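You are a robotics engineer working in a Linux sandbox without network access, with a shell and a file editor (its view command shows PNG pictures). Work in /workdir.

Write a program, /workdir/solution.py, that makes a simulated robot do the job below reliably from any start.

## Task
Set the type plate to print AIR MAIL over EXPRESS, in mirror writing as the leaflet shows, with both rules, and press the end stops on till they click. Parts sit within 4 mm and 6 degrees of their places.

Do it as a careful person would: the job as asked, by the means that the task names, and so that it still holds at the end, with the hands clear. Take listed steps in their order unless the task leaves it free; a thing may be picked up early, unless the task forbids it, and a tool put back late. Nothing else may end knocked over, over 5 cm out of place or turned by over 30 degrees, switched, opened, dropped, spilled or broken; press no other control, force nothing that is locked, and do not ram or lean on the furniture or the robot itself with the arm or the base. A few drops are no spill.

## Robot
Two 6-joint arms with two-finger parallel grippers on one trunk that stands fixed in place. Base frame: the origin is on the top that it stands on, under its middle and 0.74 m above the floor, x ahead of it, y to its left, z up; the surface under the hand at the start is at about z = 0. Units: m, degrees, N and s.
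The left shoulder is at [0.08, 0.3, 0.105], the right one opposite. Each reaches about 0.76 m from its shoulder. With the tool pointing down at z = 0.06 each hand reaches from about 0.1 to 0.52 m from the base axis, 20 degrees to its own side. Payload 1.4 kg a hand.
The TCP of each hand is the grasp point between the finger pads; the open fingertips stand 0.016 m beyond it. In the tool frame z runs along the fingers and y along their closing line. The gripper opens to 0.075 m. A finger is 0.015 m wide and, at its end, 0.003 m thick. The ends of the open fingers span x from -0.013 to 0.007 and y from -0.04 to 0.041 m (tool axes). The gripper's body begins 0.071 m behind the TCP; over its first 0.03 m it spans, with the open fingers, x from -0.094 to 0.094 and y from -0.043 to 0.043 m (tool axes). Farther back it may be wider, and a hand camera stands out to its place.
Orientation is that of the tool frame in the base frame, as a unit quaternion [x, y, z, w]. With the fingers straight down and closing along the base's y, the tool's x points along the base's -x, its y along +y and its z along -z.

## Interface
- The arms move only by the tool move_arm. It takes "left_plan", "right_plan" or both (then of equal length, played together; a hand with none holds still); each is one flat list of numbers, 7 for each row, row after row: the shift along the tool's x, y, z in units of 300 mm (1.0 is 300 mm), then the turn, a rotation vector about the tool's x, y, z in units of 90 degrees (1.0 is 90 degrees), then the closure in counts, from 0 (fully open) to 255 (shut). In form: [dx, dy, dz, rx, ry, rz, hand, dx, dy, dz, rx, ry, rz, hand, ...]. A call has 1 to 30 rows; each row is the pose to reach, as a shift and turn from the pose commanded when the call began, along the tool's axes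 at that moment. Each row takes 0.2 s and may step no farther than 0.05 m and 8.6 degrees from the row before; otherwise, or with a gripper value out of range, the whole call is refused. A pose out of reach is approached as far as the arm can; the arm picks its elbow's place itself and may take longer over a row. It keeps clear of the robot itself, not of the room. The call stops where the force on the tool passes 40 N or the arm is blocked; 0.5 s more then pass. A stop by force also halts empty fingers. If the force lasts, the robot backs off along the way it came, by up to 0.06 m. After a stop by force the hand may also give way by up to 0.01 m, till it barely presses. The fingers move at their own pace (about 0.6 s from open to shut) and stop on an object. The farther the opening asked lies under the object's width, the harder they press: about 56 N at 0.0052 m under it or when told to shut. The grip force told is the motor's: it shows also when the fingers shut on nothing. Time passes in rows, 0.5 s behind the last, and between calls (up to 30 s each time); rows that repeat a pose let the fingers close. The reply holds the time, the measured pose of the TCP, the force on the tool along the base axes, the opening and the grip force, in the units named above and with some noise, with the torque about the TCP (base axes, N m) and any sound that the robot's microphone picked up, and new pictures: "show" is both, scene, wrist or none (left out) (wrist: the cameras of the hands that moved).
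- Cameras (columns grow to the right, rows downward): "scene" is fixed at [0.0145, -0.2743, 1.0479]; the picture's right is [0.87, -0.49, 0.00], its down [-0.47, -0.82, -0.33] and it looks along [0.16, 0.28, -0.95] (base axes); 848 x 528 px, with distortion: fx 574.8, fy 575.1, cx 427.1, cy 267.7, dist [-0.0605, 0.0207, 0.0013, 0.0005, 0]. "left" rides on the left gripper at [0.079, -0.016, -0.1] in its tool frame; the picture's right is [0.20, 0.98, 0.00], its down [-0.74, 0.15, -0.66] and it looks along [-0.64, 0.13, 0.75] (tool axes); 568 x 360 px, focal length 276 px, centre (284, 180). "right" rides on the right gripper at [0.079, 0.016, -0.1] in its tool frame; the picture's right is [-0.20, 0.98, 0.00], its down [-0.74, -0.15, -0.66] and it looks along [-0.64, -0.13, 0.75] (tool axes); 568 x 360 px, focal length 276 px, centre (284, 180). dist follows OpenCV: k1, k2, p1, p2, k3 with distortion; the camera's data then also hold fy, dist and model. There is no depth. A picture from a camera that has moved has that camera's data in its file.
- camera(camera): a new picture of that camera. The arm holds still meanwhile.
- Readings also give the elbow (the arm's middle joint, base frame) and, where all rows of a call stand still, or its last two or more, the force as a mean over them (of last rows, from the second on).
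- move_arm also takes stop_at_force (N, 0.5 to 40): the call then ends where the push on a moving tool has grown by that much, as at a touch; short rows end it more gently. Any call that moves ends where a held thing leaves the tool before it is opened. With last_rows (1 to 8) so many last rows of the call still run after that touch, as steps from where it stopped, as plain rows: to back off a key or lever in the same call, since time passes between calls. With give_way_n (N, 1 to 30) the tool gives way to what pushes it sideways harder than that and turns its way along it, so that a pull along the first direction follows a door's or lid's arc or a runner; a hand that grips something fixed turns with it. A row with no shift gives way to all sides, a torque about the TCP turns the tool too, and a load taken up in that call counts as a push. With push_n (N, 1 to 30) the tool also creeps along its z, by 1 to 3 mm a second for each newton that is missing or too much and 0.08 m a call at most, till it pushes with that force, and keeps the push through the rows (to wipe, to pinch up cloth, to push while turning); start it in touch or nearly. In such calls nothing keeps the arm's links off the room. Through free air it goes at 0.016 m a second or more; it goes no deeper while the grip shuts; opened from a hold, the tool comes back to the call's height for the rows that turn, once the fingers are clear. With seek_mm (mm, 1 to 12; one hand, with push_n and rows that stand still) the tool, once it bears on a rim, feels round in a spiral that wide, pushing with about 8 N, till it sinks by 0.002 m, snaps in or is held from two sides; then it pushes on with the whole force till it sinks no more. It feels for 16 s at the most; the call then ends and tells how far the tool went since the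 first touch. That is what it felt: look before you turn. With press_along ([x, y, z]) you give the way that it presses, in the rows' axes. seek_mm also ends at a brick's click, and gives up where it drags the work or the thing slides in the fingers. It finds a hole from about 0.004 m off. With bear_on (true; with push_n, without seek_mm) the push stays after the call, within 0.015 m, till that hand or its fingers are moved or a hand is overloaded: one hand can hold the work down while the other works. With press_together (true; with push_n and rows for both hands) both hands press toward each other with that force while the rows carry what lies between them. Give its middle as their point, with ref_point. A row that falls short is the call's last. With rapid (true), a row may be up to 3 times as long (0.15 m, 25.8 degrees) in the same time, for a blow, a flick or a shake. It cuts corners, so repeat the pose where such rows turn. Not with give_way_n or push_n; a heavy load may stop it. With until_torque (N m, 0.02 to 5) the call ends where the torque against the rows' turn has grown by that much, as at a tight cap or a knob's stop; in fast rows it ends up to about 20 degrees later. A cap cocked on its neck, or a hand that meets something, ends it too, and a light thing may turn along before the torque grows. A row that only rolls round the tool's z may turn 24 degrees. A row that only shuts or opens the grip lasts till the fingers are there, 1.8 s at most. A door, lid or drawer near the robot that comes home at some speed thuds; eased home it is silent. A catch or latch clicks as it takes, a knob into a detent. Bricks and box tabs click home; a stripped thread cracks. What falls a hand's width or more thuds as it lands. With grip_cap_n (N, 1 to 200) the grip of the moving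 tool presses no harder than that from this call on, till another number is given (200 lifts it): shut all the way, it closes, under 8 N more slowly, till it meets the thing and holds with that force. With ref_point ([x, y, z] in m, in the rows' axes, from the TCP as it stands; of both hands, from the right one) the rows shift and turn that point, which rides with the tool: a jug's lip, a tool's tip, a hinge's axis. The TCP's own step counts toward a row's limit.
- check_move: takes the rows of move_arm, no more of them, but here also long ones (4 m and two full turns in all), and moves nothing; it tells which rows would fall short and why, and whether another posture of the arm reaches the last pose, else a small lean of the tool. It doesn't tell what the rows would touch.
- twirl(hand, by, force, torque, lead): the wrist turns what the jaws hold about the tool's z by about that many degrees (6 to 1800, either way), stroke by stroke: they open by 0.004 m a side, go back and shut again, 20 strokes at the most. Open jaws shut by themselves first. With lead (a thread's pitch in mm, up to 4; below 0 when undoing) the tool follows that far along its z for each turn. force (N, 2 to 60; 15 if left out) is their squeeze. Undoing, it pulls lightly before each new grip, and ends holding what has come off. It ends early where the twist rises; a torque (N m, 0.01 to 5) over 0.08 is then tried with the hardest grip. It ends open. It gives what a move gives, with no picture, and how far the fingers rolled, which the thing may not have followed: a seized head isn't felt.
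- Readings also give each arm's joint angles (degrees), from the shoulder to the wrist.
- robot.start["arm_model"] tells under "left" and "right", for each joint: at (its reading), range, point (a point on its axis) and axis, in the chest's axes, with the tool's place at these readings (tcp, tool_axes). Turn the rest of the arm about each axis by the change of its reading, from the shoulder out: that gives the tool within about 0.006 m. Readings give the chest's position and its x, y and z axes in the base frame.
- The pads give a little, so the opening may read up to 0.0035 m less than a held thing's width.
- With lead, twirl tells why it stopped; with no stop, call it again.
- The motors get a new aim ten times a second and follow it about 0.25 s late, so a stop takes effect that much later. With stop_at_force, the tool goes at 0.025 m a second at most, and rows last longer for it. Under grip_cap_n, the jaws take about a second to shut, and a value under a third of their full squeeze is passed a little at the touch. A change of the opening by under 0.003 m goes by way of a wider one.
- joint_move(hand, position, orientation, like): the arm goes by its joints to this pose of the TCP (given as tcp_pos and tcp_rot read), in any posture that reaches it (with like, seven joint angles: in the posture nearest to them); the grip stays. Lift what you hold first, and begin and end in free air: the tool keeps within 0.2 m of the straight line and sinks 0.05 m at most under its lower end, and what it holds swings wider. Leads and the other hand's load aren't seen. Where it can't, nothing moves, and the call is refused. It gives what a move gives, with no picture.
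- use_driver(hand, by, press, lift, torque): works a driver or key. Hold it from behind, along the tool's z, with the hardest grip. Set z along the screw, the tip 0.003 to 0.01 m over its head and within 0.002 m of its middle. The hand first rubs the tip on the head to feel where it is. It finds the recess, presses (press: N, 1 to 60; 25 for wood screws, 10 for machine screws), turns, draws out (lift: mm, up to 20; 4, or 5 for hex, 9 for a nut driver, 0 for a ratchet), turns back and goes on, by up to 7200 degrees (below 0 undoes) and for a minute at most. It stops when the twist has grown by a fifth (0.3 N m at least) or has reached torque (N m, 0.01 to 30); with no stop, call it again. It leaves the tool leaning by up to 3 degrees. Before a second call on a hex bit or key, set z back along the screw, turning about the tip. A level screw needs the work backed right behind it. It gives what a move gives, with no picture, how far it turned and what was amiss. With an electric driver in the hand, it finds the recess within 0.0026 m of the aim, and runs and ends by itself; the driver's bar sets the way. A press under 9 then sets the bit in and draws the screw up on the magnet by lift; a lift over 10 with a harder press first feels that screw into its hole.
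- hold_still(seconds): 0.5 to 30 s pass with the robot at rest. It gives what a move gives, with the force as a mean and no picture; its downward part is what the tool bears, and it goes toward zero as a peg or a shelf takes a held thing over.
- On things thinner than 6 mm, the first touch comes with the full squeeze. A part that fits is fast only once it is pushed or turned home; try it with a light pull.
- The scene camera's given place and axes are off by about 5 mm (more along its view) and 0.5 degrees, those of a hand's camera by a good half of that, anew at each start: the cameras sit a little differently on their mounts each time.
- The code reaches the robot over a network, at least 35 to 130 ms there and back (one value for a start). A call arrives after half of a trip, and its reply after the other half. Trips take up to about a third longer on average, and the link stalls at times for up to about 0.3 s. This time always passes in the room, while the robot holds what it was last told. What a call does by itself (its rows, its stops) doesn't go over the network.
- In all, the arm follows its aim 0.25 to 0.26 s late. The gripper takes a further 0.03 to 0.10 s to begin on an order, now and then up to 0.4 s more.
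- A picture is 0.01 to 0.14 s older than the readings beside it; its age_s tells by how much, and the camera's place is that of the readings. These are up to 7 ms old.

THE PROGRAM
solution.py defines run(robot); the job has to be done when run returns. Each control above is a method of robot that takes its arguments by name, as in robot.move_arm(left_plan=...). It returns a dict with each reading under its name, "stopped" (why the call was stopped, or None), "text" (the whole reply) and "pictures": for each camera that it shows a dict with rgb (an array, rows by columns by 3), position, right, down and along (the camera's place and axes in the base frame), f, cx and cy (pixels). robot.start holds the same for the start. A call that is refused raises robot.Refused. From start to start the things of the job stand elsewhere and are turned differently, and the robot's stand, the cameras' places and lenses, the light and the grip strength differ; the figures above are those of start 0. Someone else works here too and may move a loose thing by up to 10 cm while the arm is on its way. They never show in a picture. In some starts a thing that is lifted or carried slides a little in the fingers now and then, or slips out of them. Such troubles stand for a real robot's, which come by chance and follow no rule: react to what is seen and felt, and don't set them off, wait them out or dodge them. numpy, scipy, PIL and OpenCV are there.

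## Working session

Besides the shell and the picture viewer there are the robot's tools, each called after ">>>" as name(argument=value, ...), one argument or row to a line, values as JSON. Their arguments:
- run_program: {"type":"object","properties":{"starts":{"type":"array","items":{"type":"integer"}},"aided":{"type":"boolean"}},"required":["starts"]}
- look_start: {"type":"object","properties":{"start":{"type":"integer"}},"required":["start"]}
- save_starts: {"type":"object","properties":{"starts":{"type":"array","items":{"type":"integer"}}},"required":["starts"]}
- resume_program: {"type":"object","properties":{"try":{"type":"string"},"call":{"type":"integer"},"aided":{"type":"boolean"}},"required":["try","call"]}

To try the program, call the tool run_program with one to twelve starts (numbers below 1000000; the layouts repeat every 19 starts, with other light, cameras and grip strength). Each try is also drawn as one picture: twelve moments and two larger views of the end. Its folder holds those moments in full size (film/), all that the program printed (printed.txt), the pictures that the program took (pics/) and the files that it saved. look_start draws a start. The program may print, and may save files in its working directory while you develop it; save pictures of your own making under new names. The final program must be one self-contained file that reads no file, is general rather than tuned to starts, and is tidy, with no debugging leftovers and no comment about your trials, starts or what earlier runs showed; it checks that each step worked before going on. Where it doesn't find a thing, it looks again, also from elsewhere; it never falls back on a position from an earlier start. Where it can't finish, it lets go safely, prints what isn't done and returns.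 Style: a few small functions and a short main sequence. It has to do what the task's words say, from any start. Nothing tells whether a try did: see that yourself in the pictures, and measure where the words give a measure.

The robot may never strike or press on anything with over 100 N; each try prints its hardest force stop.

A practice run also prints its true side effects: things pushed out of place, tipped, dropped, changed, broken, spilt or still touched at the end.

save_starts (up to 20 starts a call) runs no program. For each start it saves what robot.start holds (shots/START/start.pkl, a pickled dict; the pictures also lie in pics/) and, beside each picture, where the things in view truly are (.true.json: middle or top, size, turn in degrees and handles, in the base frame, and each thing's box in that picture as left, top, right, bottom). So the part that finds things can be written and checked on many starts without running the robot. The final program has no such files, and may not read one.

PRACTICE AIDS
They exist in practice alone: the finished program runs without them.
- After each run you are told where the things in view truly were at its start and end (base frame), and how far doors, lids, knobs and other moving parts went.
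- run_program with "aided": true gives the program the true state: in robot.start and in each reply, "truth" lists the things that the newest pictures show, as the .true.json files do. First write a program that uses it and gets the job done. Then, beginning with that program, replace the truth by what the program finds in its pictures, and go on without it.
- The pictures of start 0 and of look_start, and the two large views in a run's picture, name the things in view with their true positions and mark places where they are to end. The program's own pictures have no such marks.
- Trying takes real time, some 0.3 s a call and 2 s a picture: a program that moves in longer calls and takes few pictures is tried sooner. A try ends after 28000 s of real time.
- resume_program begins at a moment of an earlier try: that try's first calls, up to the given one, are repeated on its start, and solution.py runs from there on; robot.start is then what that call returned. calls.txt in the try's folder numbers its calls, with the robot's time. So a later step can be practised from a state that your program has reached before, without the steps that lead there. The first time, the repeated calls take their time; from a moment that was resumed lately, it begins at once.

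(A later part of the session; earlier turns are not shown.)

```bash
cd /workdir && ls && wc -l src/*.py && cat src/a_geom.py src/b_kin.py src/c_view.py
```

```text
__pycache__
ba.pkl
blk.py
build.py
built.py
cal0.pkl
cal10.pkl
cal5.pkl
dev.py
ds_way.pkl
e1.py
e2.py
e3.py
e4.py
e5.py
e6.py
ed.py
exp.py
exp2.py
fin.py
glyphs.pkl
mont.py
o0.txt
o10.txt
o5.txt
pics
runs
shots
show.py
sm.py
solution.py
src
src_bak1
st.py
start0
t1.py
t10.py
t11.py
t12.py
t13.py
t14.py
t15.py
t16.py
t17.py
t18.py
t19.py
t2.py
t20.py
t21.py
t22.py
t23.py
t24.py
t25.py
t26.py
t27.py
t28.py
t29.py
t3.py
t30.py
t31.py
t32.py
t33.py
t34.py
t35.py
t36.py
t37.py
t38.py
t4.py
t40.py
t41.py
t42.py
t43.py
t44.py
t45.py
t46.py
t47.py
t5.py
t50.py
t51.py
t52.py
t53.py
t54.py
t55.py
t56.py
t57.py
t58.py
t6.py
t7.py
t8.py
t9.py
texts.txt
tr.sh
tracer.py
u.py
v
   90 src/a_geom.py
   55 src/b_kin.py
  152 src/c_view.py
  208 src/d_shapes.py
  209 src/e_find.py
  182 src/g_arm.py
  132 src/h_bench.py
  244 src/i_plan.py
  296 src/j_hand.py
  135 src/k_job.py
 1703 total
import copy
import itertools
import re
from dataclasses import dataclass
from functools import lru_cache

import cv2
import numpy as np
from scipy import ndimage
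from scipy.spatial.transform import Rotation

MM = 0.001
DEG = np.pi / 180
UP = np.array([0.0, 0.0, 1.0])


# ---------------------------------------------------------------- geometry

def turn(vector):
    """Rotation matrix of a rotation vector."""
    return cv2.Rodrigues(np.asarray(vector, float))[0]


def turn_vector(rotation):
    return Rotation.from_matrix(rotation).as_rotvec()


def pose(rotation=np.eye(3), place=(0, 0, 0)):
    out = np.eye(4)
    out[:3, :3], out[:3, 3] = rotation, place
    return out


def shift(x=0.0, y=0.0, z=0.0):
    return pose(place=(x, y, z))


def flat_pose(x, y, yaw, z=0.0):
    return pose(turn(UP * yaw), (x, y, z))


def raised(frames, height):
    return shift(z=height) @ frames


def levelled(frame, z=0.0):
    return flat_pose(*frame[:2, 3], yaw_of(frame), z)


def inv(frame):
    return pose(frame[:3, :3].T, -frame[:3, :3].T @ frame[:3, 3])


def apply(frame, points):
    """Points given in a frame, or a list of them given in each of a stack of frames."""
    if frame.ndim > 2:
        return points @ frame[..., :3, :3].swapaxes(-1, -2) + frame[..., None, :3, 3]
    return np.asarray(points) @ frame[:3, :3].T + frame[:3, 3]


def twist(six):
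    """Pose of a shift followed by a rotation vector."""
    return pose(turn(six[3:]), six[:3])


def untwist(frame):
    return np.concatenate([frame[:3, 3], turn_vector(frame[:3, :3])])


def yaw_of(frame):
    return np.arctan2(frame[1, 0] - frame[0, 1], frame[0, 0] + frame[1, 1])


def wrap(angle, period=2 * np.pi):
    return (angle + period / 2) % period - period / 2


def unit(vectors):
    return vectors / (np.linalg.norm(vectors, axis=-1, keepdims=True) + 1e-12)


def box_distance(points, frame, hull):
    local = apply(inv(frame), points)
    return np.linalg.norm(np.maximum(np.maximum(local - hull.max(0), hull.min(0) - local), 0), axis=-1)


def blend(a, b, share):
    """Pose that lies the given share of the way from a to b."""
    rotation = a[:3, :3] @ turn(share * turn_vector(a[:3, :3].T @ b[:3, :3]))
    return pose(rotation, a[:3, 3] + share * (b[:3, 3] - a[:3, 3]))
# ---------------------------------------------------------------- arm kinematics

SIDES = {"left": 1, "right": -1}
TOOL_AXES = np.array([[0.0, 0, 1], [0, 1, 0], [-1, 0, 0]])
UPPER_ARM, FOREARM, WRIST_LINK = 0.264, np.array([0.245, 0, 0.06]), 0.074
TOOL_OFFSET = np.array([0.1663, 0, -0.044])
JOINT_AXES = np.eye(3)[[2, 1, 1, 1, 2, 0]]
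JOINT_LOW = np.radians([-145, -85, -72, -86, -85, -115])
JOINT_HIGH = np.radians([145, 115, 82, 86, 85, 115])


def arm_root(side):
    return np.array([0.06, 0.3 * side, 0.105])


def link_frames(side, joints):
    """Frames of the six links, then that of the TCP."""
    offsets = [arm_root(side), (0.02, 0, 0), (0, 0, UPPER_ARM), FOREARM, (WRIST_LINK, 0, 0), (0, 0, 0)]
    frames = [np.eye(4)]
    for offset, axis, angle in zip(offsets, JOINT_AXES, joints):
        frames.append(frames[-1] @ pose(turn(axis * angle), offset))
    return frames[1:] + [frames[-1] @ pose(TOOL_AXES, TOOL_OFFSET)]


def forward(side, joints):
    return link_frames(side, joints)[-1]


def inverse(side, tools):
    """Elbow-up joint angles for one tool pose or a stack of them; the elbow is straight where it is too far."""
    axes = tools[..., :3, :3] @ TOOL_AXES.T
    wrist = tools[..., :3, 3] - axes @ TOOL_OFFSET - arm_root(side)
    swing = np.arctan2(wrist[..., 1], wrist[..., 0])
    cos, sin = np.cos(swing)[..., None], np.sin(swing)[..., None]
    ahead = cos * axes[..., 0, :] + sin * axes[..., 1, :]
    across = cos * axes[..., 1, :] - sin * axes[..., 0, :]
    pitch = np.arctan2(-axes[..., 2, 0], ahead[..., 0])
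    out = np.hypot(wrist[..., 0], wrist[..., 1]) - 0.02 - WRIST_LINK * np.cos(pitch)
    up = wrist[..., 2] + WRIST_LINK * np.sin(pitch)
    forearm = np.linalg.norm(FOREARM)
    bend = np.arccos(np.clip((out ** 2 + up ** 2 - UPPER_ARM ** 2 - forearm ** 2) / (2 * UPPER_ARM * forearm), -1, 1))
    shoulder = np.arctan2(out, up) - np.arctan2(forearm * np.sin(bend), UPPER_ARM + forearm * np.cos(bend))
    elbow = bend - np.arctan2(FOREARM[0], FOREARM[2])
    return np.stack([swing, shoulder, elbow, pitch - shoulder - elbow, np.arcsin(np.clip(across[..., 0], -1, 1)),
                     np.arctan2(-across[..., 2], across[..., 1])], -1)


def joint_room(joints):
    """Angle left to the nearest joint limit; negative beyond it."""
    return np.minimum(joints - JOINT_LOW, JOINT_HIGH - joints).min(-1)


def tool_pose(place, heading, lean=0.0, roll=0.0):
    """Fingers down with the camera looking toward heading, leant forward and then rolled sideways."""
    return pose(turn(UP * heading) @ turn((0, -lean, 0)) @ turn((roll, 0, 0)) @ np.diag([-1.0, 1, -1]), place)
# ---------------------------------------------------------------- pictures and edge fitting

BRIGHT = np.array([1, 1, 1]) / 3
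WARM = np.array([1, -0.5, -0.5])
RED = np.array([1, -1.6, 0.6])
NOT_GREEN = np.array([1, -2.0, 1])
TABLE_COLOUR = np.array([90.0, 117, 97])


def camera_pose(picture):
    axes = np.array([picture["right"], picture["down"], picture["along"]]).T
    return pose(Rotation.from_matrix(axes).as_matrix(), picture["position"])


def white_balance(picture):
    """Gains that give the green table its usual colour."""
    rgb = cv2.blur(picture["rgb"], (9, 9)).reshape(-1, 3).astype(float)
    other = rgb @ NOT_GREEN
    return TABLE_COLOUR / np.median(rgb[other <= np.percentile(other, 10)], 0)


def is_green(colours):
    return colours @ NOT_GREEN < -0.22 * (colours @ BRIGHT)


def sample(image, pixels):
    """Image values at fractional pixels; zero outside the image."""
    grid = np.clip(pixels, -99, 9999).astype(np.float32).reshape(len(pixels), -1, 2)
    return cv2.remap(image, grid, None, cv2.INTER_LINEAR).reshape(pixels.shape[:-1] + image.shape[2:])


class View:
    """A picture, the pose of its camera and a mask of the pixels that show the scene."""

    def __init__(self, picture, camera, gains=1.0):
        self.rgb = cv2.GaussianBlur((picture["rgb"] * gains).astype(np.float32), (0, 0), 0.6)
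        self.camera = camera
        self.focal = np.array([picture["f"], picture.get("fy", picture["f"])])
        self.centre = np.array([picture["cx"], picture["cy"]]) - 0.5
        self.lens = np.array(picture.get("dist", np.zeros(5)), float)
        self.clear = np.ones(self.rgb.shape[:2], np.float32)

    def project(self, points):
        local = apply(inv(self.camera), points)
        depth = np.maximum(local[..., 2], 0.005)
        x, y = local[..., 0] / depth, local[..., 1] / depth
        if self.lens.any():
            k1, k2, p1, p2, k3 = self.lens
            square = np.minimum(x * x + y * y, 2.0)
            gain = 1 + square * (k1 + square * (k2 + square * k3))
            x, y = (x * gain + 2 * p1 * x * y + p2 * (square + 2 * x * x),
                    y * gain + 2 * p2 * x * y + p1 * (square + 2 * y * y))
        return np.stack([x, y], -1) * self.focal + self.centre

    def pixel_size(self, point):
        return np.linalg.norm(point - self.camera[:3, 3]) / self.focal[0]

    def outline(self, points):
        """Mask of the convex hull of these points."""
        hull = cv2.convexHull(np.round(np.clip(self.project(points), -3000, 3000) * 8).astype(np.int32))
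        return cv2.fillConvexPoly(np.zeros(self.clear.shape, np.uint8), hull, 1, shift=3)

    def silhouettes(self):
        """The same view with all but the table in plain grey."""
        other = copy.copy(self)
        other.rgb = cv2.GaussianBlur(np.float32(np.where(is_green(self.rgb)[..., None], TABLE_COLOUR, 100)), (0, 0), 1)
        return other

    def without(self, bodies, margin=2):
        """The same view with these convex bodies masked out."""
        hidden = np.zeros(self.clear.shape, np.uint8)
        for body in bodies:
            hidden |= self.outline(body)
        other = copy.copy(self)
        other.clear = self.clear * (1 - cv2.dilate(hidden, np.ones((2 * margin + 1,) * 2, np.uint8)))
        return other


def edge(start, end, outward, contrast, step=4 * MM):
    """Rows of [middle, half span, outward, contrast]; the colour contrast falls toward outward."""
    start, end = np.asarray(start, float), np.asarray(end, float)
    count = max(1, round(np.linalg.norm(end - start) / step))
    middles = start + (np.arange(count)[:, None] + 0.5) / count * (end - start)
    rest = np.concatenate([(end - start) / count * 0.4, outward, contrast])
    return np.hstack([middles, np.tile(rest, (count, 1))])


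def find_edges(view, frame, edges, reach):
    """For each visible edge piece: its row, the image normal, the pixel found and whether one was found."""
    points = apply(frame, edges[:, :3])
    middle = view.project(points)
    span = view.project(points + edges[:, 3:6] @ frame[:3, :3].T) - middle
    outward = view.project(points + edges[:, 6:9] @ frame[:3, :3].T * MM) - middle
    normal = unit(span[:, ::-1] * [1, -1])
    normal *= np.sign((normal * outward).sum(1))[:, None]
    offsets = np.arange(-reach - 1, reach + 1.01, 0.5)
    grid = (middle[:, None, None] + offsets[:, None, None] * normal[:, None, None]
            + np.linspace(-1, 1, 5)[:, None] * span[:, None, None])
    clear = sample(view.clear, grid).min(2) > 0.99
    colours = sample(view.rgb, grid).mean(2)
    profile = (colours * edges[:, None, 9:12]).sum(2) / (colours.mean((1, 2))[:, None] + 15)
    fall = (profile[:, :-2] - profile[:, 2:]) * (clear[:, :-2] & clear[:, 2:])
    offsets = offsets[1:-1]
    best = np.argmax((fall * np.exp(-0.5 * (offsets / reach) ** 2))[:, 1:-1], 1) + 1
    before, peak, after = (fall[np.arange(len(edges)), best + k] for k in (-1, 0, 1))
    offset = offsets[best] + 0.25 * np.clip((after - before) / (2 * peak - before - after + 1e-9), -2, 2)
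    found = (peak > 0.045) & (peak >= 0.9 * np.maximum(before, after)) & (before != 0) & (after != 0)
    seen = clear[:, np.abs(np.arange(clear.shape[1]) - clear.shape[1] // 2) <= 3].all(1)
    return edges[seen], normal[seen], (middle + offset[:, None] * normal)[seen], found[seen]


@dataclass
class Fit:
    """A fitted pose, the edge pieces that agree with it, their share, and their share along x or y if that is less."""
    frame: np.ndarray
    information: np.ndarray
    hits: int
    share: float
    least_share: float

    def spread(self):
        """Standard deviations of the pose that the picture alone supports."""
        return np.sqrt(np.diag(np.linalg.inv(self.information + np.eye(6))))


def fit_edges(view, model, guess, leeway, reaches=(6, 4, 2.5, 2), start=None):
    """Move a model from its guessed pose till its edges lie on those in the picture.

    The leeway holds it back: six standard deviations in the model's frame, or their covariance.
    """
    frame = guess if start is None else start
    prior = np.linalg.inv(leeway if np.ndim(leeway) == 2 else np.diag(np.square(leeway)))
    for reach in reaches:
        edges, normal, target, found = find_edges(view, frame, model(apply(inv(frame), view.camera[:3, 3])), reach)
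        if found.sum() < 6:
            return Fit(frame, np.zeros((6, 6)), 0, 0.0, 0.0)
        points, normal, target = edges[found, :3], normal[found], target[found]
        for _ in range(3):
            world = apply(frame, points)
            pixels = view.project(world)
            miss = ((pixels - target) * normal).sum(1)
            moved = view.project(world + 1e-5 * frame[:3, :3].T[:, None])
            slope = ((moved - pixels) * normal).sum(2).T / 1e-5
            jacobian = np.hstack([slope, np.cross(points, slope)])
            weight = 1 / (1 + (miss / (0.25 * reach)) ** 2) / max(0.6, 0.25 * reach) ** 2
            information = jacobian.T @ (jacobian * weight[:, None])
            pull = jacobian.T @ (weight * miss) + prior @ untwist(inv(guess) @ frame)
            frame = frame @ twist(-np.linalg.solve(information + prior, pull))
    found[found] = np.abs(miss) < 0.9
    crosswise = np.abs(edges[:, 4]) > np.abs(edges[:, 3])
    shares = [found[group].mean() for group in (crosswise, ~crosswise) if group.sum() > 7]
    return Fit(frame, information, int(found.sum()), found.mean(), min(shares + [found.mean()]))
```

```bash
cd /workdir && cat src/d_shapes.py src/e_find.py
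```

```text
# ---------------------------------------------------------------- shapes of the parts, the plate and the hand

BODY, RELIEF, STROKE, BEVEL = 20 * MM, 23 * MM, 1.75 * MM, 0.3 * MM
BOWL = [(6.5, -10), (6.5, 10), (-3.3, 10), (-6.5, 7), (-6.5, 2), (-3.3, -0.8), (6.5, -0.8)]
GLYPHS = {
    "A": [[(-6.5, -10), (0, 10), (6.5, -10)], [(-4, -3.8), (4, -3.8)]],
    "E": [[(-6.5, 10), (6.5, 10), (6.5, -10), (-6.5, -10)], [(6.5, 0), (-3.5, 0)]],
    "I": [[(0, 10), (0, -10)], [(-3.3, 10), (3.3, 10)], [(-3.3, -10), (3.3, -10)]],
    "L": [[(6.5, 10), (6.5, -10), (-6.5, -10)]],
    "M": [[(-6.5, -10), (-6.5, 10), (0, -3), (6.5, 10), (6.5, -10)]],
    "N": [[(6.5, -10), (6.5, 10), (-6.5, -10), (-6.5, 10)]],
    "P": [BOWL],
    "R": [BOWL, [(0, -0.8), (-6.5, -10)]],
    "S": [[(-6.5, 7), (-3.3, 10), (3.3, 10), (6.5, 7), (6.5, 3), (-6.5, -3), (-6.5, -7), (-3.3, -10), (3.3, -10),
           (6.5, -7)]],
    "T": [[(-6.5, 10), (6.5, 10)], [(0, 10), (0, -10)]],
    "X": [[(-6.5, -10), (6.5, 10)], [(6.5, -10), (-6.5, 10)]],
}
QUADRANTS = np.array([[1.0, -1, 0], [1, 1, 0], [-1, 1, 0], [-1, -1, 0]])
FACES = np.array([[1.0, 0, 0], [0, 1, 0], [-1, 0, 0], [0, -1, 0]])


def box(half_x, half_y, low, high):
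    return np.vstack([QUADRANTS * [half_x, half_y, 0] + UP * z for z in (low, high)])


def foot_outline(half):
    foot = box(*half, 0, 0)[:4]
    return np.linspace(foot, np.roll(foot, 1, 0), 5).reshape(-1, 3)


class Type:
    """A wooden block or rule with raised red strokes; its frame lies in the middle of its foot."""

    def __init__(self, half, lines, turns):
        self.half, self.turns = np.array(half) * MM, turns
        self.strokes = [np.array(pair) * MM for line in lines for pair in zip(line, line[1:])]
        self.corners, self.outline = box(*self.half, 0, BODY), foot_outline(self.half)
        self.hull = box(*self.half, 0, RELIEF if lines else BODY)
        self.ink_edges = self.stroke_edges()

    def ink_distance(self, points):
        distance = np.full(points.shape[:-1], 1.0)
        for a, b in self.strokes:
            along, local = unit(b - a), points[..., :2] - (a + b) / 2
            beyond = np.abs(local @ along) - np.linalg.norm(b - a) / 2 + 0.3 * MM
            distance = np.minimum(distance, np.maximum(beyond, np.abs(local @ [-along[1], along[0]])) - STROKE)
        return distance

    def stroke_edges(self):
        rows = [np.zeros((0, 12))]
        for a, b in self.strokes:
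            a, b = np.append(a, RELIEF - BEVEL), np.append(b, RELIEF - BEVEL)
            for outward in np.cross(UP, unit(b - a)) * [[1], [-1]]:
                side = outward * (STROKE - 0.2 * MM)
                rows.append(edge(a + side, b + side, outward, RED, self.half[0] / 10 + 3 * MM))
        rows = np.vstack(rows)
        return rows[self.ink_distance(rows[:, :3] + 1.6 * MM * rows[:, 6:9]) > 1.2 * MM]

    def behind_ink(self, points, eye):
        """Whether the raised strokes stand between these points on the shoulder and the eye."""
        sight = eye - points
        steps = sight * (RELIEF - BODY) / np.maximum(sight[:, 2:], 0.01)
        return self.ink_distance(points + np.linspace(0, 1, 5)[:, None, None] * steps).min(0) < 0.7 * MM

    def edges(self, eye):
        """Edges that can be seen from this point."""
        foot, sides, shoulder = self.corners[:4] - QUADRANTS * [0.2 * MM, 0, 0], [], []
        facing = ((eye - foot) * FACES).sum(1) > 0
        for i, j in zip(range(4), (1, 2, 3, 0)):
            inset, step = unit(foot[j] - foot[i]) * 1.5 * MM, max(np.linalg.norm(foot[j] - foot[i]) / 24, 3.5 * MM)
            a, b, top = foot[i] + inset, foot[j] - inset, UP * (BODY - BEVEL)
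            if facing[i]:
                sides.append(edge(a, b, FACES[i] - UP, WARM, step))
                sides.append(edge(a + UP * (BODY - 3 * BEVEL), b + UP * (BODY - 3 * BEVEL), FACES[i] - UP, BRIGHT, 2 * step))
            else:
                shoulder.append(edge(a + top, b + top, FACES[i], WARM, step))
            if facing[i] != facing[j]:
                sides.append(edge(foot[j] + UP * 1.5 * MM, foot[j] + UP * 18 * MM, FACES[i] + FACES[j], WARM, 2.5 * MM))
        shoulder, ink = np.vstack(shoulder), self.ink_edges.copy()
        toward = ((eye - ink[:, :3]) * ink[:, 6:9]).sum(1) > 0
        beyond = ink[:, :3] - (eye - ink[:, :3]) * (RELIEF - BODY) / max(eye[2] - RELIEF, 0.01) * ~toward[:, None]
        covered = self.behind_ink(beyond + 1.6 * MM * ink[:, 6:9], eye)
        ink[toward, 2] -= 0.9 * MM
        return np.vstack(sides + [shoulder[~self.behind_ink(shoulder[:, :3], eye)], ink[~covered]])


class EndStop:
    """A black cylinder with a hole underneath."""

    def __init__(self, radius, height):
        self.half, self.height, self.turns = np.array([radius, radius]), height, 12
        angles = np.arange(24) * np.pi / 12
        self.ring = np.column_stack([np.cos(angles), np.sin(angles), 0 * angles])
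        self.outline = self.ring * radius
        self.hull = self.corners = np.vstack([self.ring * radius, self.ring * radius + UP * height])

    def edges(self, eye):
        radius, rows = self.half[0], []
        for outward in self.ring:
            rim, span = outward * radius, np.cross(UP, outward) * radius / 8
            facing = unit((eye - rim)[:2]) @ outward[:2]
            if facing > 0.15:
                rows.append(edge(rim - span, rim + span, outward - UP, -BRIGHT))
            elif facing < -0.15:
                rows.append(edge(rim - span + UP * self.height, rim + span + UP * self.height, outward, -BRIGHT))
        grazing = np.arccos(radius / max(np.linalg.norm(eye[:2]), 1.01 * radius))
        for sign in (1, -1):
            outward = turn(UP * sign * grazing) @ unit(eye * [1, 1, 0])
            rim = outward * radius
            rows.append(edge(rim + UP * 2 * MM, rim + UP * (self.height - 2 * MM), outward, -BRIGHT))
        return np.vstack(rows)


SHAPES = {letter: Type((10, 14), lines, 2 if letter in "INSX" else 1) for letter, lines in GLYPHS.items()}
SHAPES["blank"] = Type((10, 14), [], 2)
SHAPES["rule"] = Type((80, 5), [[(-76.5, 0), (76.5, 0)]], 2)
SHAPES["stop"] = EndStop(10.5 * MM, 20 * MM)

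# The plate's frame lies on the table under its middle: x along the lines, y toward the upper line.
PLATE_HALF, PLATE_TOP, PLATE_FLOOR = np.array([104, 82.1]) * MM, 16 * MM, 9 * MM
CHANNELS = np.array([[-94.4, 92.3, 26, 14.1], [-84.2, 82.2, -26, 14.1],
                     [-80.15, 80.15, 68, 5.1], [-80.15, 80.15, -68, 5.1]]) * MM
PINS, PIN_HEIGHT = np.array([[-82.2, 26], [-72.0, -26]]) * MM, 12 * MM
PITCH = 20.0 * MM
PLATE_HULL = box(*PLATE_HALF, 0, PLATE_TOP)


def plate_outline(eye):
    """The plate's outline against the table as seen from this point."""
    rows = []
    for a, b, outward in zip(PLATE_HULL, np.roll(PLATE_HULL[:4], -1, 0), FACES):
        lift = UP * (5 * MM if (eye - a) @ outward > 0 else PLATE_TOP)
        rows.append(edge(a + lift, b + lift, outward, NOT_GREEN, 7 * MM)[1:-1])
    return np.vstack(rows)


def plate_edges(eye):
    """The edges of the plate's top and of its channels as seen from this point."""
    rows = []
    for i, outward in enumerate(FACES):
        a, b = PLATE_HULL[4 + i], PLATE_HULL[4 + (i + 1) % 4]
        drop, contrast = (UP * 0.5 * MM, BRIGHT) if (eye - a) @ outward > 0.06 * eye[2] else (0, NOT_GREEN)
        rows.append(edge(a - drop, b - drop, outward, contrast, (6 + 3 * (i % 2)) * MM)[1:-1])
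    return np.vstack(rows + [channel_edges(eye, *channel) for channel in CHANNELS])


def channel_edges(eye, left, right, middle, half):
    """The upper and lower edges of the dark walls that face the eye, and the rims of those that face away."""
    corners, rows = QUADRANTS * [(right - left) / 2, half, 0] + [(left + right) / 2, middle, 0], []
    for i, outward in enumerate(FACES):
        a, b = corners[i], corners[(i + 1) % 4]
        inset, step = unit(b - a) * 1.5 * MM, 10 * MM if i % 2 else min(half / 3, 4 * MM)
        upper, lower, rim = (edge(a + inset + offset, b - inset + offset, way, contrast, step) for offset, way, contrast in (
            (UP * (PLATE_TOP - 0.85 * MM) + outward * 0.25 * MM, UP, -BRIGHT),
            (UP * (PLATE_FLOOR + 0.6 * MM) - outward * 0.25 * MM, -UP, -BRIGHT),
            (UP * PLATE_TOP + outward * MM, -outward, BRIGHT)))
        sight = eye - upper[:, :3]
        slope, broad = (sight @ outward) / sight[:, 2], -(sight @ outward) > 1.3 * (sight ** 2).sum(1)
        rows += [upper[broad], lower[broad & ((i % 2 == 0) | (-slope * 6 * MM < 2 * half - 3 * MM))]]
        if i % 2 == 0:
            rows.append(rim[slope > 0.15])
    return np.vstack(rows)


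# Finger outline in the tool frame: x, distance outward from the pad, z.
FINGER_TIP, FINGER_KNEE, FINGER_ROOT, BACK_TIP, BACK_ROOT = np.array(
    [[6.71, 2.59, 14.92], [6.96, 7.37, -12.27], [7.53, 23.76, -52.78], [-5.66, -0.33, 14.01], [-45.5, 1.48, -30.99]]) * MM
FINGER_HULLS = [np.array(points) * MM for points in (
    [[7, 2.6, 16], [7, -0.4, 16], [-5.5, -0.4, 16], [-5.5, 2.6, 16], [7, 7.4, -12], [7, 1, -12], [-29, 1, -12]],
    [[7, 7.4, -12], [7, 1, -12], [-29, 1, -12], [8, 25, -53], [8, 25, -75], [8, 2, -75], [-70, 2, -60], [-70, 25, -60]])]
PALM = box(0.045, 0.05, -0.1, -0.066) - [0.04, 0, 0]
CAMERA_HULL = box(0.055, 0.03, -0.135, -0.085) + [0.055, 0, 0]
FULL_OPENING, TIP_DEPTH = 75 * MM, 16 * MM


def on_finger(points, sign, opening):
    return points * [1, sign, 1] + [0, sign * opening / 2, 0]


def hand_bodies(opening):
    return [on_finger(hull, sign, opening) for hull in FINGER_HULLS for sign in (1, -1)] + [PALM]


def open_finger_edges(_eye):
    rows = []
    for sign in (1, -1):
        tip, knee, root, back_tip, back_root = on_finger(
            np.array([FINGER_TIP, FINGER_KNEE, FINGER_ROOT, BACK_TIP, BACK_ROOT]), sign, FULL_OPENING)
        rows += [edge(tip, knee, (0, sign, 0), -BRIGHT)[1:], edge(knee, root, (0, sign, 0), -BRIGHT)[1:-2],
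                 edge(back_tip, back_root, (-0.3, -sign, 0.2), -BRIGHT)[1:-4]]
    return np.vstack(rows)


def camera_mount(side):
    """Nominal pose of a hand's camera in the tool frame."""
    axes = [[0.2030 * side, -0.7387, -0.6427], [0.9792, 0.1536 * side, 0.1328 * side], [0, -0.6563, 0.7545]]
    return pose(Rotation.from_matrix(axes).as_matrix(), (0.0786, -0.0164 * side, -0.1001))


def arm_bodies(side, joints):
    """Rough convex hulls round the links of an arm."""
    frames = link_frames(side, joints)
    spine = [arm_root(side) - 0.08 * UP, frames[1][:3, 3], frames[2][:3, 3], apply(frames[2], (0.05, 0, 0.055)),
             frames[3][:3, 3], frames[4][:3, 3], apply(frames[5], (0.07, 0, 0))]
    knob = np.vstack([box(0.028, 0.028, -0.028, 0.028), 0.048 * np.eye(3), -0.048 * np.eye(3)])
    hand = hand_bodies(FULL_OPENING) + [CAMERA_HULL]
    return [np.vstack([knob + a, knob + b]) for a, b in zip(spine, spine[1:])] + [apply(frames[6], h) for h in hand]
# ---------------------------------------------------------------- finding things in a picture

BLOCK_KINDS = list(GLYPHS) + ["blank"]
YAWS = np.arange(72) * 5 * DEG
PATCH = np.stack(np.meshgrid(*[np.arange(-24, 25) * MM] * 2), -1)
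WINDOW = np.linalg.norm(PATCH, axis=-1) < 23 * MM
INK_SHARE = 1.25
HALF_TURN = flat_pose(0, 0, np.pi)
ON_TABLE = np.array([0.01, 0.01, 1e-5, 1e-4, 1e-4, 0.1])


@dataclass(eq=False)
class Part:
    """A loose part; a block's evidence tells how well each letter in each yaw has matched it."""
    kind: str
    frame: np.ndarray
    score: float = 1.0
    evidence: np.ndarray = None
    seen_close: bool = False
    regrips: int = 0

    @property
    def place(self):
        return self.frame[:3, 3]

    @property
    def shape(self):
        return SHAPES[self.kind]

    def alike(self):
        """All the frames in which it looks the same."""
        return np.array([self.frame @ flat_pose(0, 0, 2 * np.pi * k / self.shape.turns) for k in range(self.shape.turns)])

    def matches(self, other):
        same_sort = self.kind == other.kind or (self.kind in BLOCK_KINDS and other.kind in BLOCK_KINDS)
        return same_sort and np.linalg.norm(self.place - other.place) < 24 * MM

    def merge(self, other):
        """Take in a new sighting, unless it is from afar and the part has been seen from near by."""
        if self.seen_close and not other.seen_close:
            return
        self.seen_close, yaw = other.seen_close, yaw_of(other.frame)
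        if self.kind in BLOCK_KINDS:
            at_odds = other.evidence.flat[self.evidence.argmax()] < other.evidence.max() * (1 - 0.1 / other.score)
            self.evidence = other.evidence + (0 if at_odds and other.score > 0.92 else self.evidence)
            kind, turn_index = np.unravel_index(self.evidence.argmax(), self.evidence.shape)
            self.kind, yaw = BLOCK_KINDS[kind], YAWS[turn_index]
        change = 0 if self.kind == "stop" else wrap(yaw - yaw_of(self.frame), 2 * np.pi / self.shape.turns)
        self.frame = flat_pose(*other.place[:2], yaw_of(self.frame) + change, other.place[2])

    def put_at(self, frame):
        if self.kind in BLOCK_KINDS:
            self.evidence = np.roll(self.evidence, round((yaw_of(frame) - yaw_of(self.frame)) / YAWS[1]), 1)
        self.frame = frame


class Plan:
    """A picture redrawn from above, for one height."""

    def __init__(self, view, centre, half, step, height):
        self.step, self.origin = step, np.asarray(centre[:2]) - half
        axis = np.arange(0, 2 * half + step / 2, step)
        grid = np.stack(np.meshgrid(axis + self.origin[0], axis + self.origin[1], [height]), -1)[:, :, 0]
        pixels = view.project(grid)
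        ahead = (grid - view.camera[:3, 3]) @ view.camera[:3, 2] > 0.02
        self.rgb, self.clear = sample(view.rgb, pixels), (sample(view.clear, pixels) > 0.99) & ahead
        self.bright = self.rgb @ BRIGHT
        self.green = self.clear & is_green(self.rgb) & (self.bright > 35)
        self.warm = self.clear & (self.rgb @ WARM > 0.17 * self.bright + 3)

    def mean(self, mask, radius, inner=0.0):
        """Mean of a mask over a disc or ring round each cell."""
        count = int(radius / self.step)
        distance = np.hypot(*np.ogrid[-count:count + 1, -count:count + 1]) * self.step
        kernel = ((distance <= radius) & (distance >= inner)).astype(np.float32)
        return cv2.filter2D(mask.astype(np.float32), -1, kernel / kernel.sum())

    def peaks(self, score, least, apart):
        score = cv2.GaussianBlur(score.astype(np.float32), (0, 0), 1)
        cells = np.argwhere((score > least) & (score == ndimage.maximum_filter(score, int(apart / self.step) | 1)))
        return self.origin + cells[:, ::-1] * self.step


@lru_cache(maxsize=None)
def letter_faces():
    """One tall image of every letter's face in every turn."""
    turned = [PATCH @ turn(UP * yaw)[:2, :2] for yaw in YAWS]
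    return np.float32(np.vstack([np.clip(0.5 - SHAPES[kind].ink_distance(grid) / MM, 0, 1)
                                 for kind in BLOCK_KINDS for grid in turned]))


def ink_templates(eye, blur):
    """The letters with their red walls, seen from a point given from the block's foot."""
    slant = np.clip(-eye[:2] / eye[2] * (RELIEF - BODY) / MM, -8, 8)
    walls = cv2.line(np.zeros((17, 17), np.uint8), (8, 8), np.int32(np.round(8 + slant)).tolist(), 1)
    inks = cv2.GaussianBlur(cv2.dilate(letter_faces(), walls), (0, 0), blur)
    return inks.reshape(len(BLOCK_KINDS), len(YAWS), -1)[:, :, WINDOW.ravel()]


def outline_templates(eye, blur):
    """A block's outline at the height of the ink, seen from a point given from its foot, for each yaw."""
    masks = np.zeros((len(YAWS),) + WINDOW.shape, np.uint8)
    for mask, yaw in zip(masks, YAWS):
        corners = SHAPES["blank"].corners @ turn(UP * yaw).T
        level = corners + (eye - corners) * (RELIEF - corners[:, 2:]) / (eye[2] - corners[:, 2:])
        cv2.fillConvexPoly(mask, cv2.convexHull(np.int32((level[:, :2] * 0.97 / MM + 24) * 8)), 1, shift=3)
    return ndimage.gaussian_filter(np.float32(masks), (0, blur, blur))[:, WINDOW]


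def read_block(view, spot, foot=0.0):
    """The block near this spot: its letter and pose, by correlation with every letter in every turn."""
    centre = np.append(spot, foot)
    eye, blur = view.camera[:3, 3] - centre, float(np.clip(view.pixel_size(centre) / MM, 1, 2.5))
    outlines = outline_templates(eye, blur)
    templates = (INK_SHARE * ink_templates(eye, blur) + outlines).reshape(-1, outlines.shape[1])
    plan = Plan(view, spot, 31 * MM, MM, foot + RELIEF)
    red = np.float32(plan.rgb @ RED / np.sqrt(plan.bright + 20))
    values, weights = (np.lib.stride_tricks.sliding_window_view(image, WINDOW.shape)[..., WINDOW].reshape(225, -1)
                       for image in (red, np.float32(plan.clear)))

    def correlate(shifts):
        weight = weights[shifts] / (weights[shifts].sum(1, keepdims=True) + 1)
        centred = values[shifts] - (weight * values[shifts]).sum(1, keepdims=True)
        spread = weight @ (templates ** 2).T - (weight @ templates.T) ** 2
        return (weight * centred) @ templates.T / np.sqrt((weight * centred ** 2).sum(1)[:, None] * spread.clip(1e-3) + 1e-6)

    cells = np.argwhere(np.ones((15, 15)))
    coarse = np.flatnonzero((cells % 2 == 1).all(1))
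    near = np.flatnonzero(np.abs(cells - cells[coarse[correlate(coarse).max(1).argmax()]]).max(1) <= 2)
    scores = correlate(near).reshape(len(near), len(BLOCK_KINDS), len(YAWS))
    cell, kind, yaw = np.unravel_index(scores.argmax(), scores.shape)
    frame = flat_pose(*(spot + (cells[near[cell], ::-1] - 7) * MM), YAWS[yaw], foot)
    visible = weights[near[cell]].mean()
    trust = (unit(eye)[2] * visible ** 2) ** 2 / blur
    return Part(BLOCK_KINDS[kind], frame, scores.max() - 0.3 * (1 - visible), trust * scores.max(0))


def find_blocks(view, plan):
    score = plan.mean(plan.warm, 13 * MM) - plan.mean(plan.warm, 32 * MM, 24 * MM)
    alone = plan.mean(plan.green, 36 * MM, 26 * MM) > 0.3
    blocks = [read_block(view, spot) for spot in plan.peaks(score * alone, 0.55, 30 * MM)]
    return [block for block in blocks if block.score > 0.75]


def find_stops(view, plan):
    shade = plan.mean(plan.bright * plan.green, 34 * MM, 22 * MM) / (plan.mean(plan.green, 34 * MM, 22 * MM) + 0.01)
    dark = plan.clear & ~plan.green & ~plan.warm & (plan.bright < 0.95 * shade)
    score = plan.mean(dark, 11 * MM) - 2 * plan.mean(dark, 32 * MM, 22 * MM)
    alone = plan.mean(plan.green, 32 * MM, 22 * MM) > 0.6
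    stops = [Part("stop", flat_pose(*spot, 0)) for spot in plan.peaks(score * alone, 0.55, 30 * MM)]
    for stop in stops:
        stop.score = fit_edges(view, SHAPES["stop"].edges, stop.frame, ON_TABLE + [0, 0, 0.01, 0, 0, 0], (4, 3, 2)).share
    return [stop for stop in stops if stop.score > 0.6]


def find_rules(view, centre, half):
    """Rules by their long red stroke; one end may be hidden."""
    plan = Plan(view, centre, half, 1.5 * MM, RELIEF)
    red = np.float32(plan.rgb @ RED / (plan.bright + 20))
    ridge = plan.warm & (red > 0.1) & (red - cv2.GaussianBlur(red, (0, 0), 3) > 0.06)
    lines = cv2.HoughLinesP(np.uint8(ridge), 1, 0.5 * DEG, 30, minLineLength=40, maxLineGap=3)
    rules, offsets = [], np.arange(-170, 171) * MM
    segments = [] if lines is None else plan.origin + lines.reshape(-1, 2, 2) * plan.step
    for a, b in sorted(segments, key=lambda ends: -np.linalg.norm(ends[1] - ends[0])):
        along = unit(b - a)
        across = np.outer([-25 * MM, -2 * MM, 0, 2 * MM, 25 * MM], [-along[1], along[0]])
        strip = ((a + b) / 2 + np.outer(offsets, along))[:, None] + across
        ink, warm, green, clear = (sample(np.float32(mask), (strip - plan.origin) / plan.step) > 0.5
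                                   for mask in (ridge, plan.warm, plan.green, plan.clear))
        labels = ndimage.label(warm[:, 1:4].any(1))[0]
        run = np.flatnonzero((labels == labels[170]) & ink[:, 1:4].any(1))
        if len(run) < 60 or (green | ~clear)[run][:, [0, 4]].mean(0).min() < 0.4 or green[run][:, [0, 4]].mean() < 0.3:
            continue
        shown = [clear[max(run[0] - 7, 0):run[0] + 1, 1:4].all(), clear[run[-1]:run[-1] + 8, 1:4].all()]
        guesses = np.array([offsets[run[0]] + 78 * MM, offsets[run[-1]] - 78 * MM])[shown]
        if len(guesses) and np.ptp(guesses) < 25 * MM:
            rule = Part("rule", flat_pose(*((a + b) / 2 + guesses.mean() * along), np.arctan2(along[1], along[0])))
            if all(box_distance(rule.place, other.frame, other.shape.hull) > 8 * MM for other in rules):
                rules.append(rule)
    return rules


def find_parts(view, centre, half):
    """The loose parts that stand on the table round this point."""
    plan = Plan(view, centre, half, 2 * MM, 0.6 * BODY)
    rules = find_rules(view, centre, half)
    blocks = [block for block in find_blocks(view, plan)
              if all((np.abs(apply(inv(rule.frame), block.place)[:2]) > [0.09, 0.014]).any() for rule in rules)]
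    return rules + blocks + find_stops(view, plan)


def nearest_half_turn(frame, like):
    return frame @ HALF_TURN if abs(wrap(yaw_of(frame) - yaw_of(like))) > np.pi / 2 else frame


def find_plate(view, centre, half, yaws=YAWS[:36]):
    """A rough pose of the plate, but for half a turn, and how well it stands out: 2 at the best."""
    plan = Plan(view, centre, half, 5 * MM, PLATE_TOP / 2)
    evidence = np.float32(plan.clear & ~plan.green & (plan.bright < 190)) - plan.green
    grid = np.stack(np.meshgrid(*[np.arange(-32, 33) * plan.step] * 2), -1)
    best = (-np.inf, None)
    for yaw in yaws:
        outside = (np.abs(grid @ turn(UP * yaw)[:2, :2]) - PLATE_HALF).max(-1)
        inner, rim = outside < 0, (outside > 4 * MM) & (outside < 24 * MM)
        score = cv2.filter2D(evidence, -1, np.float32(inner / inner.sum() - rim / rim.sum()), borderType=cv2.BORDER_CONSTANT)
        row, column = np.unravel_index(score.argmax(), score.shape)
        if score.max() > best[0]:
            best = (score.max(), flat_pose(*(plan.origin + np.array([column, row]) * plan.step), yaw))
    return best[1], best[0]
```

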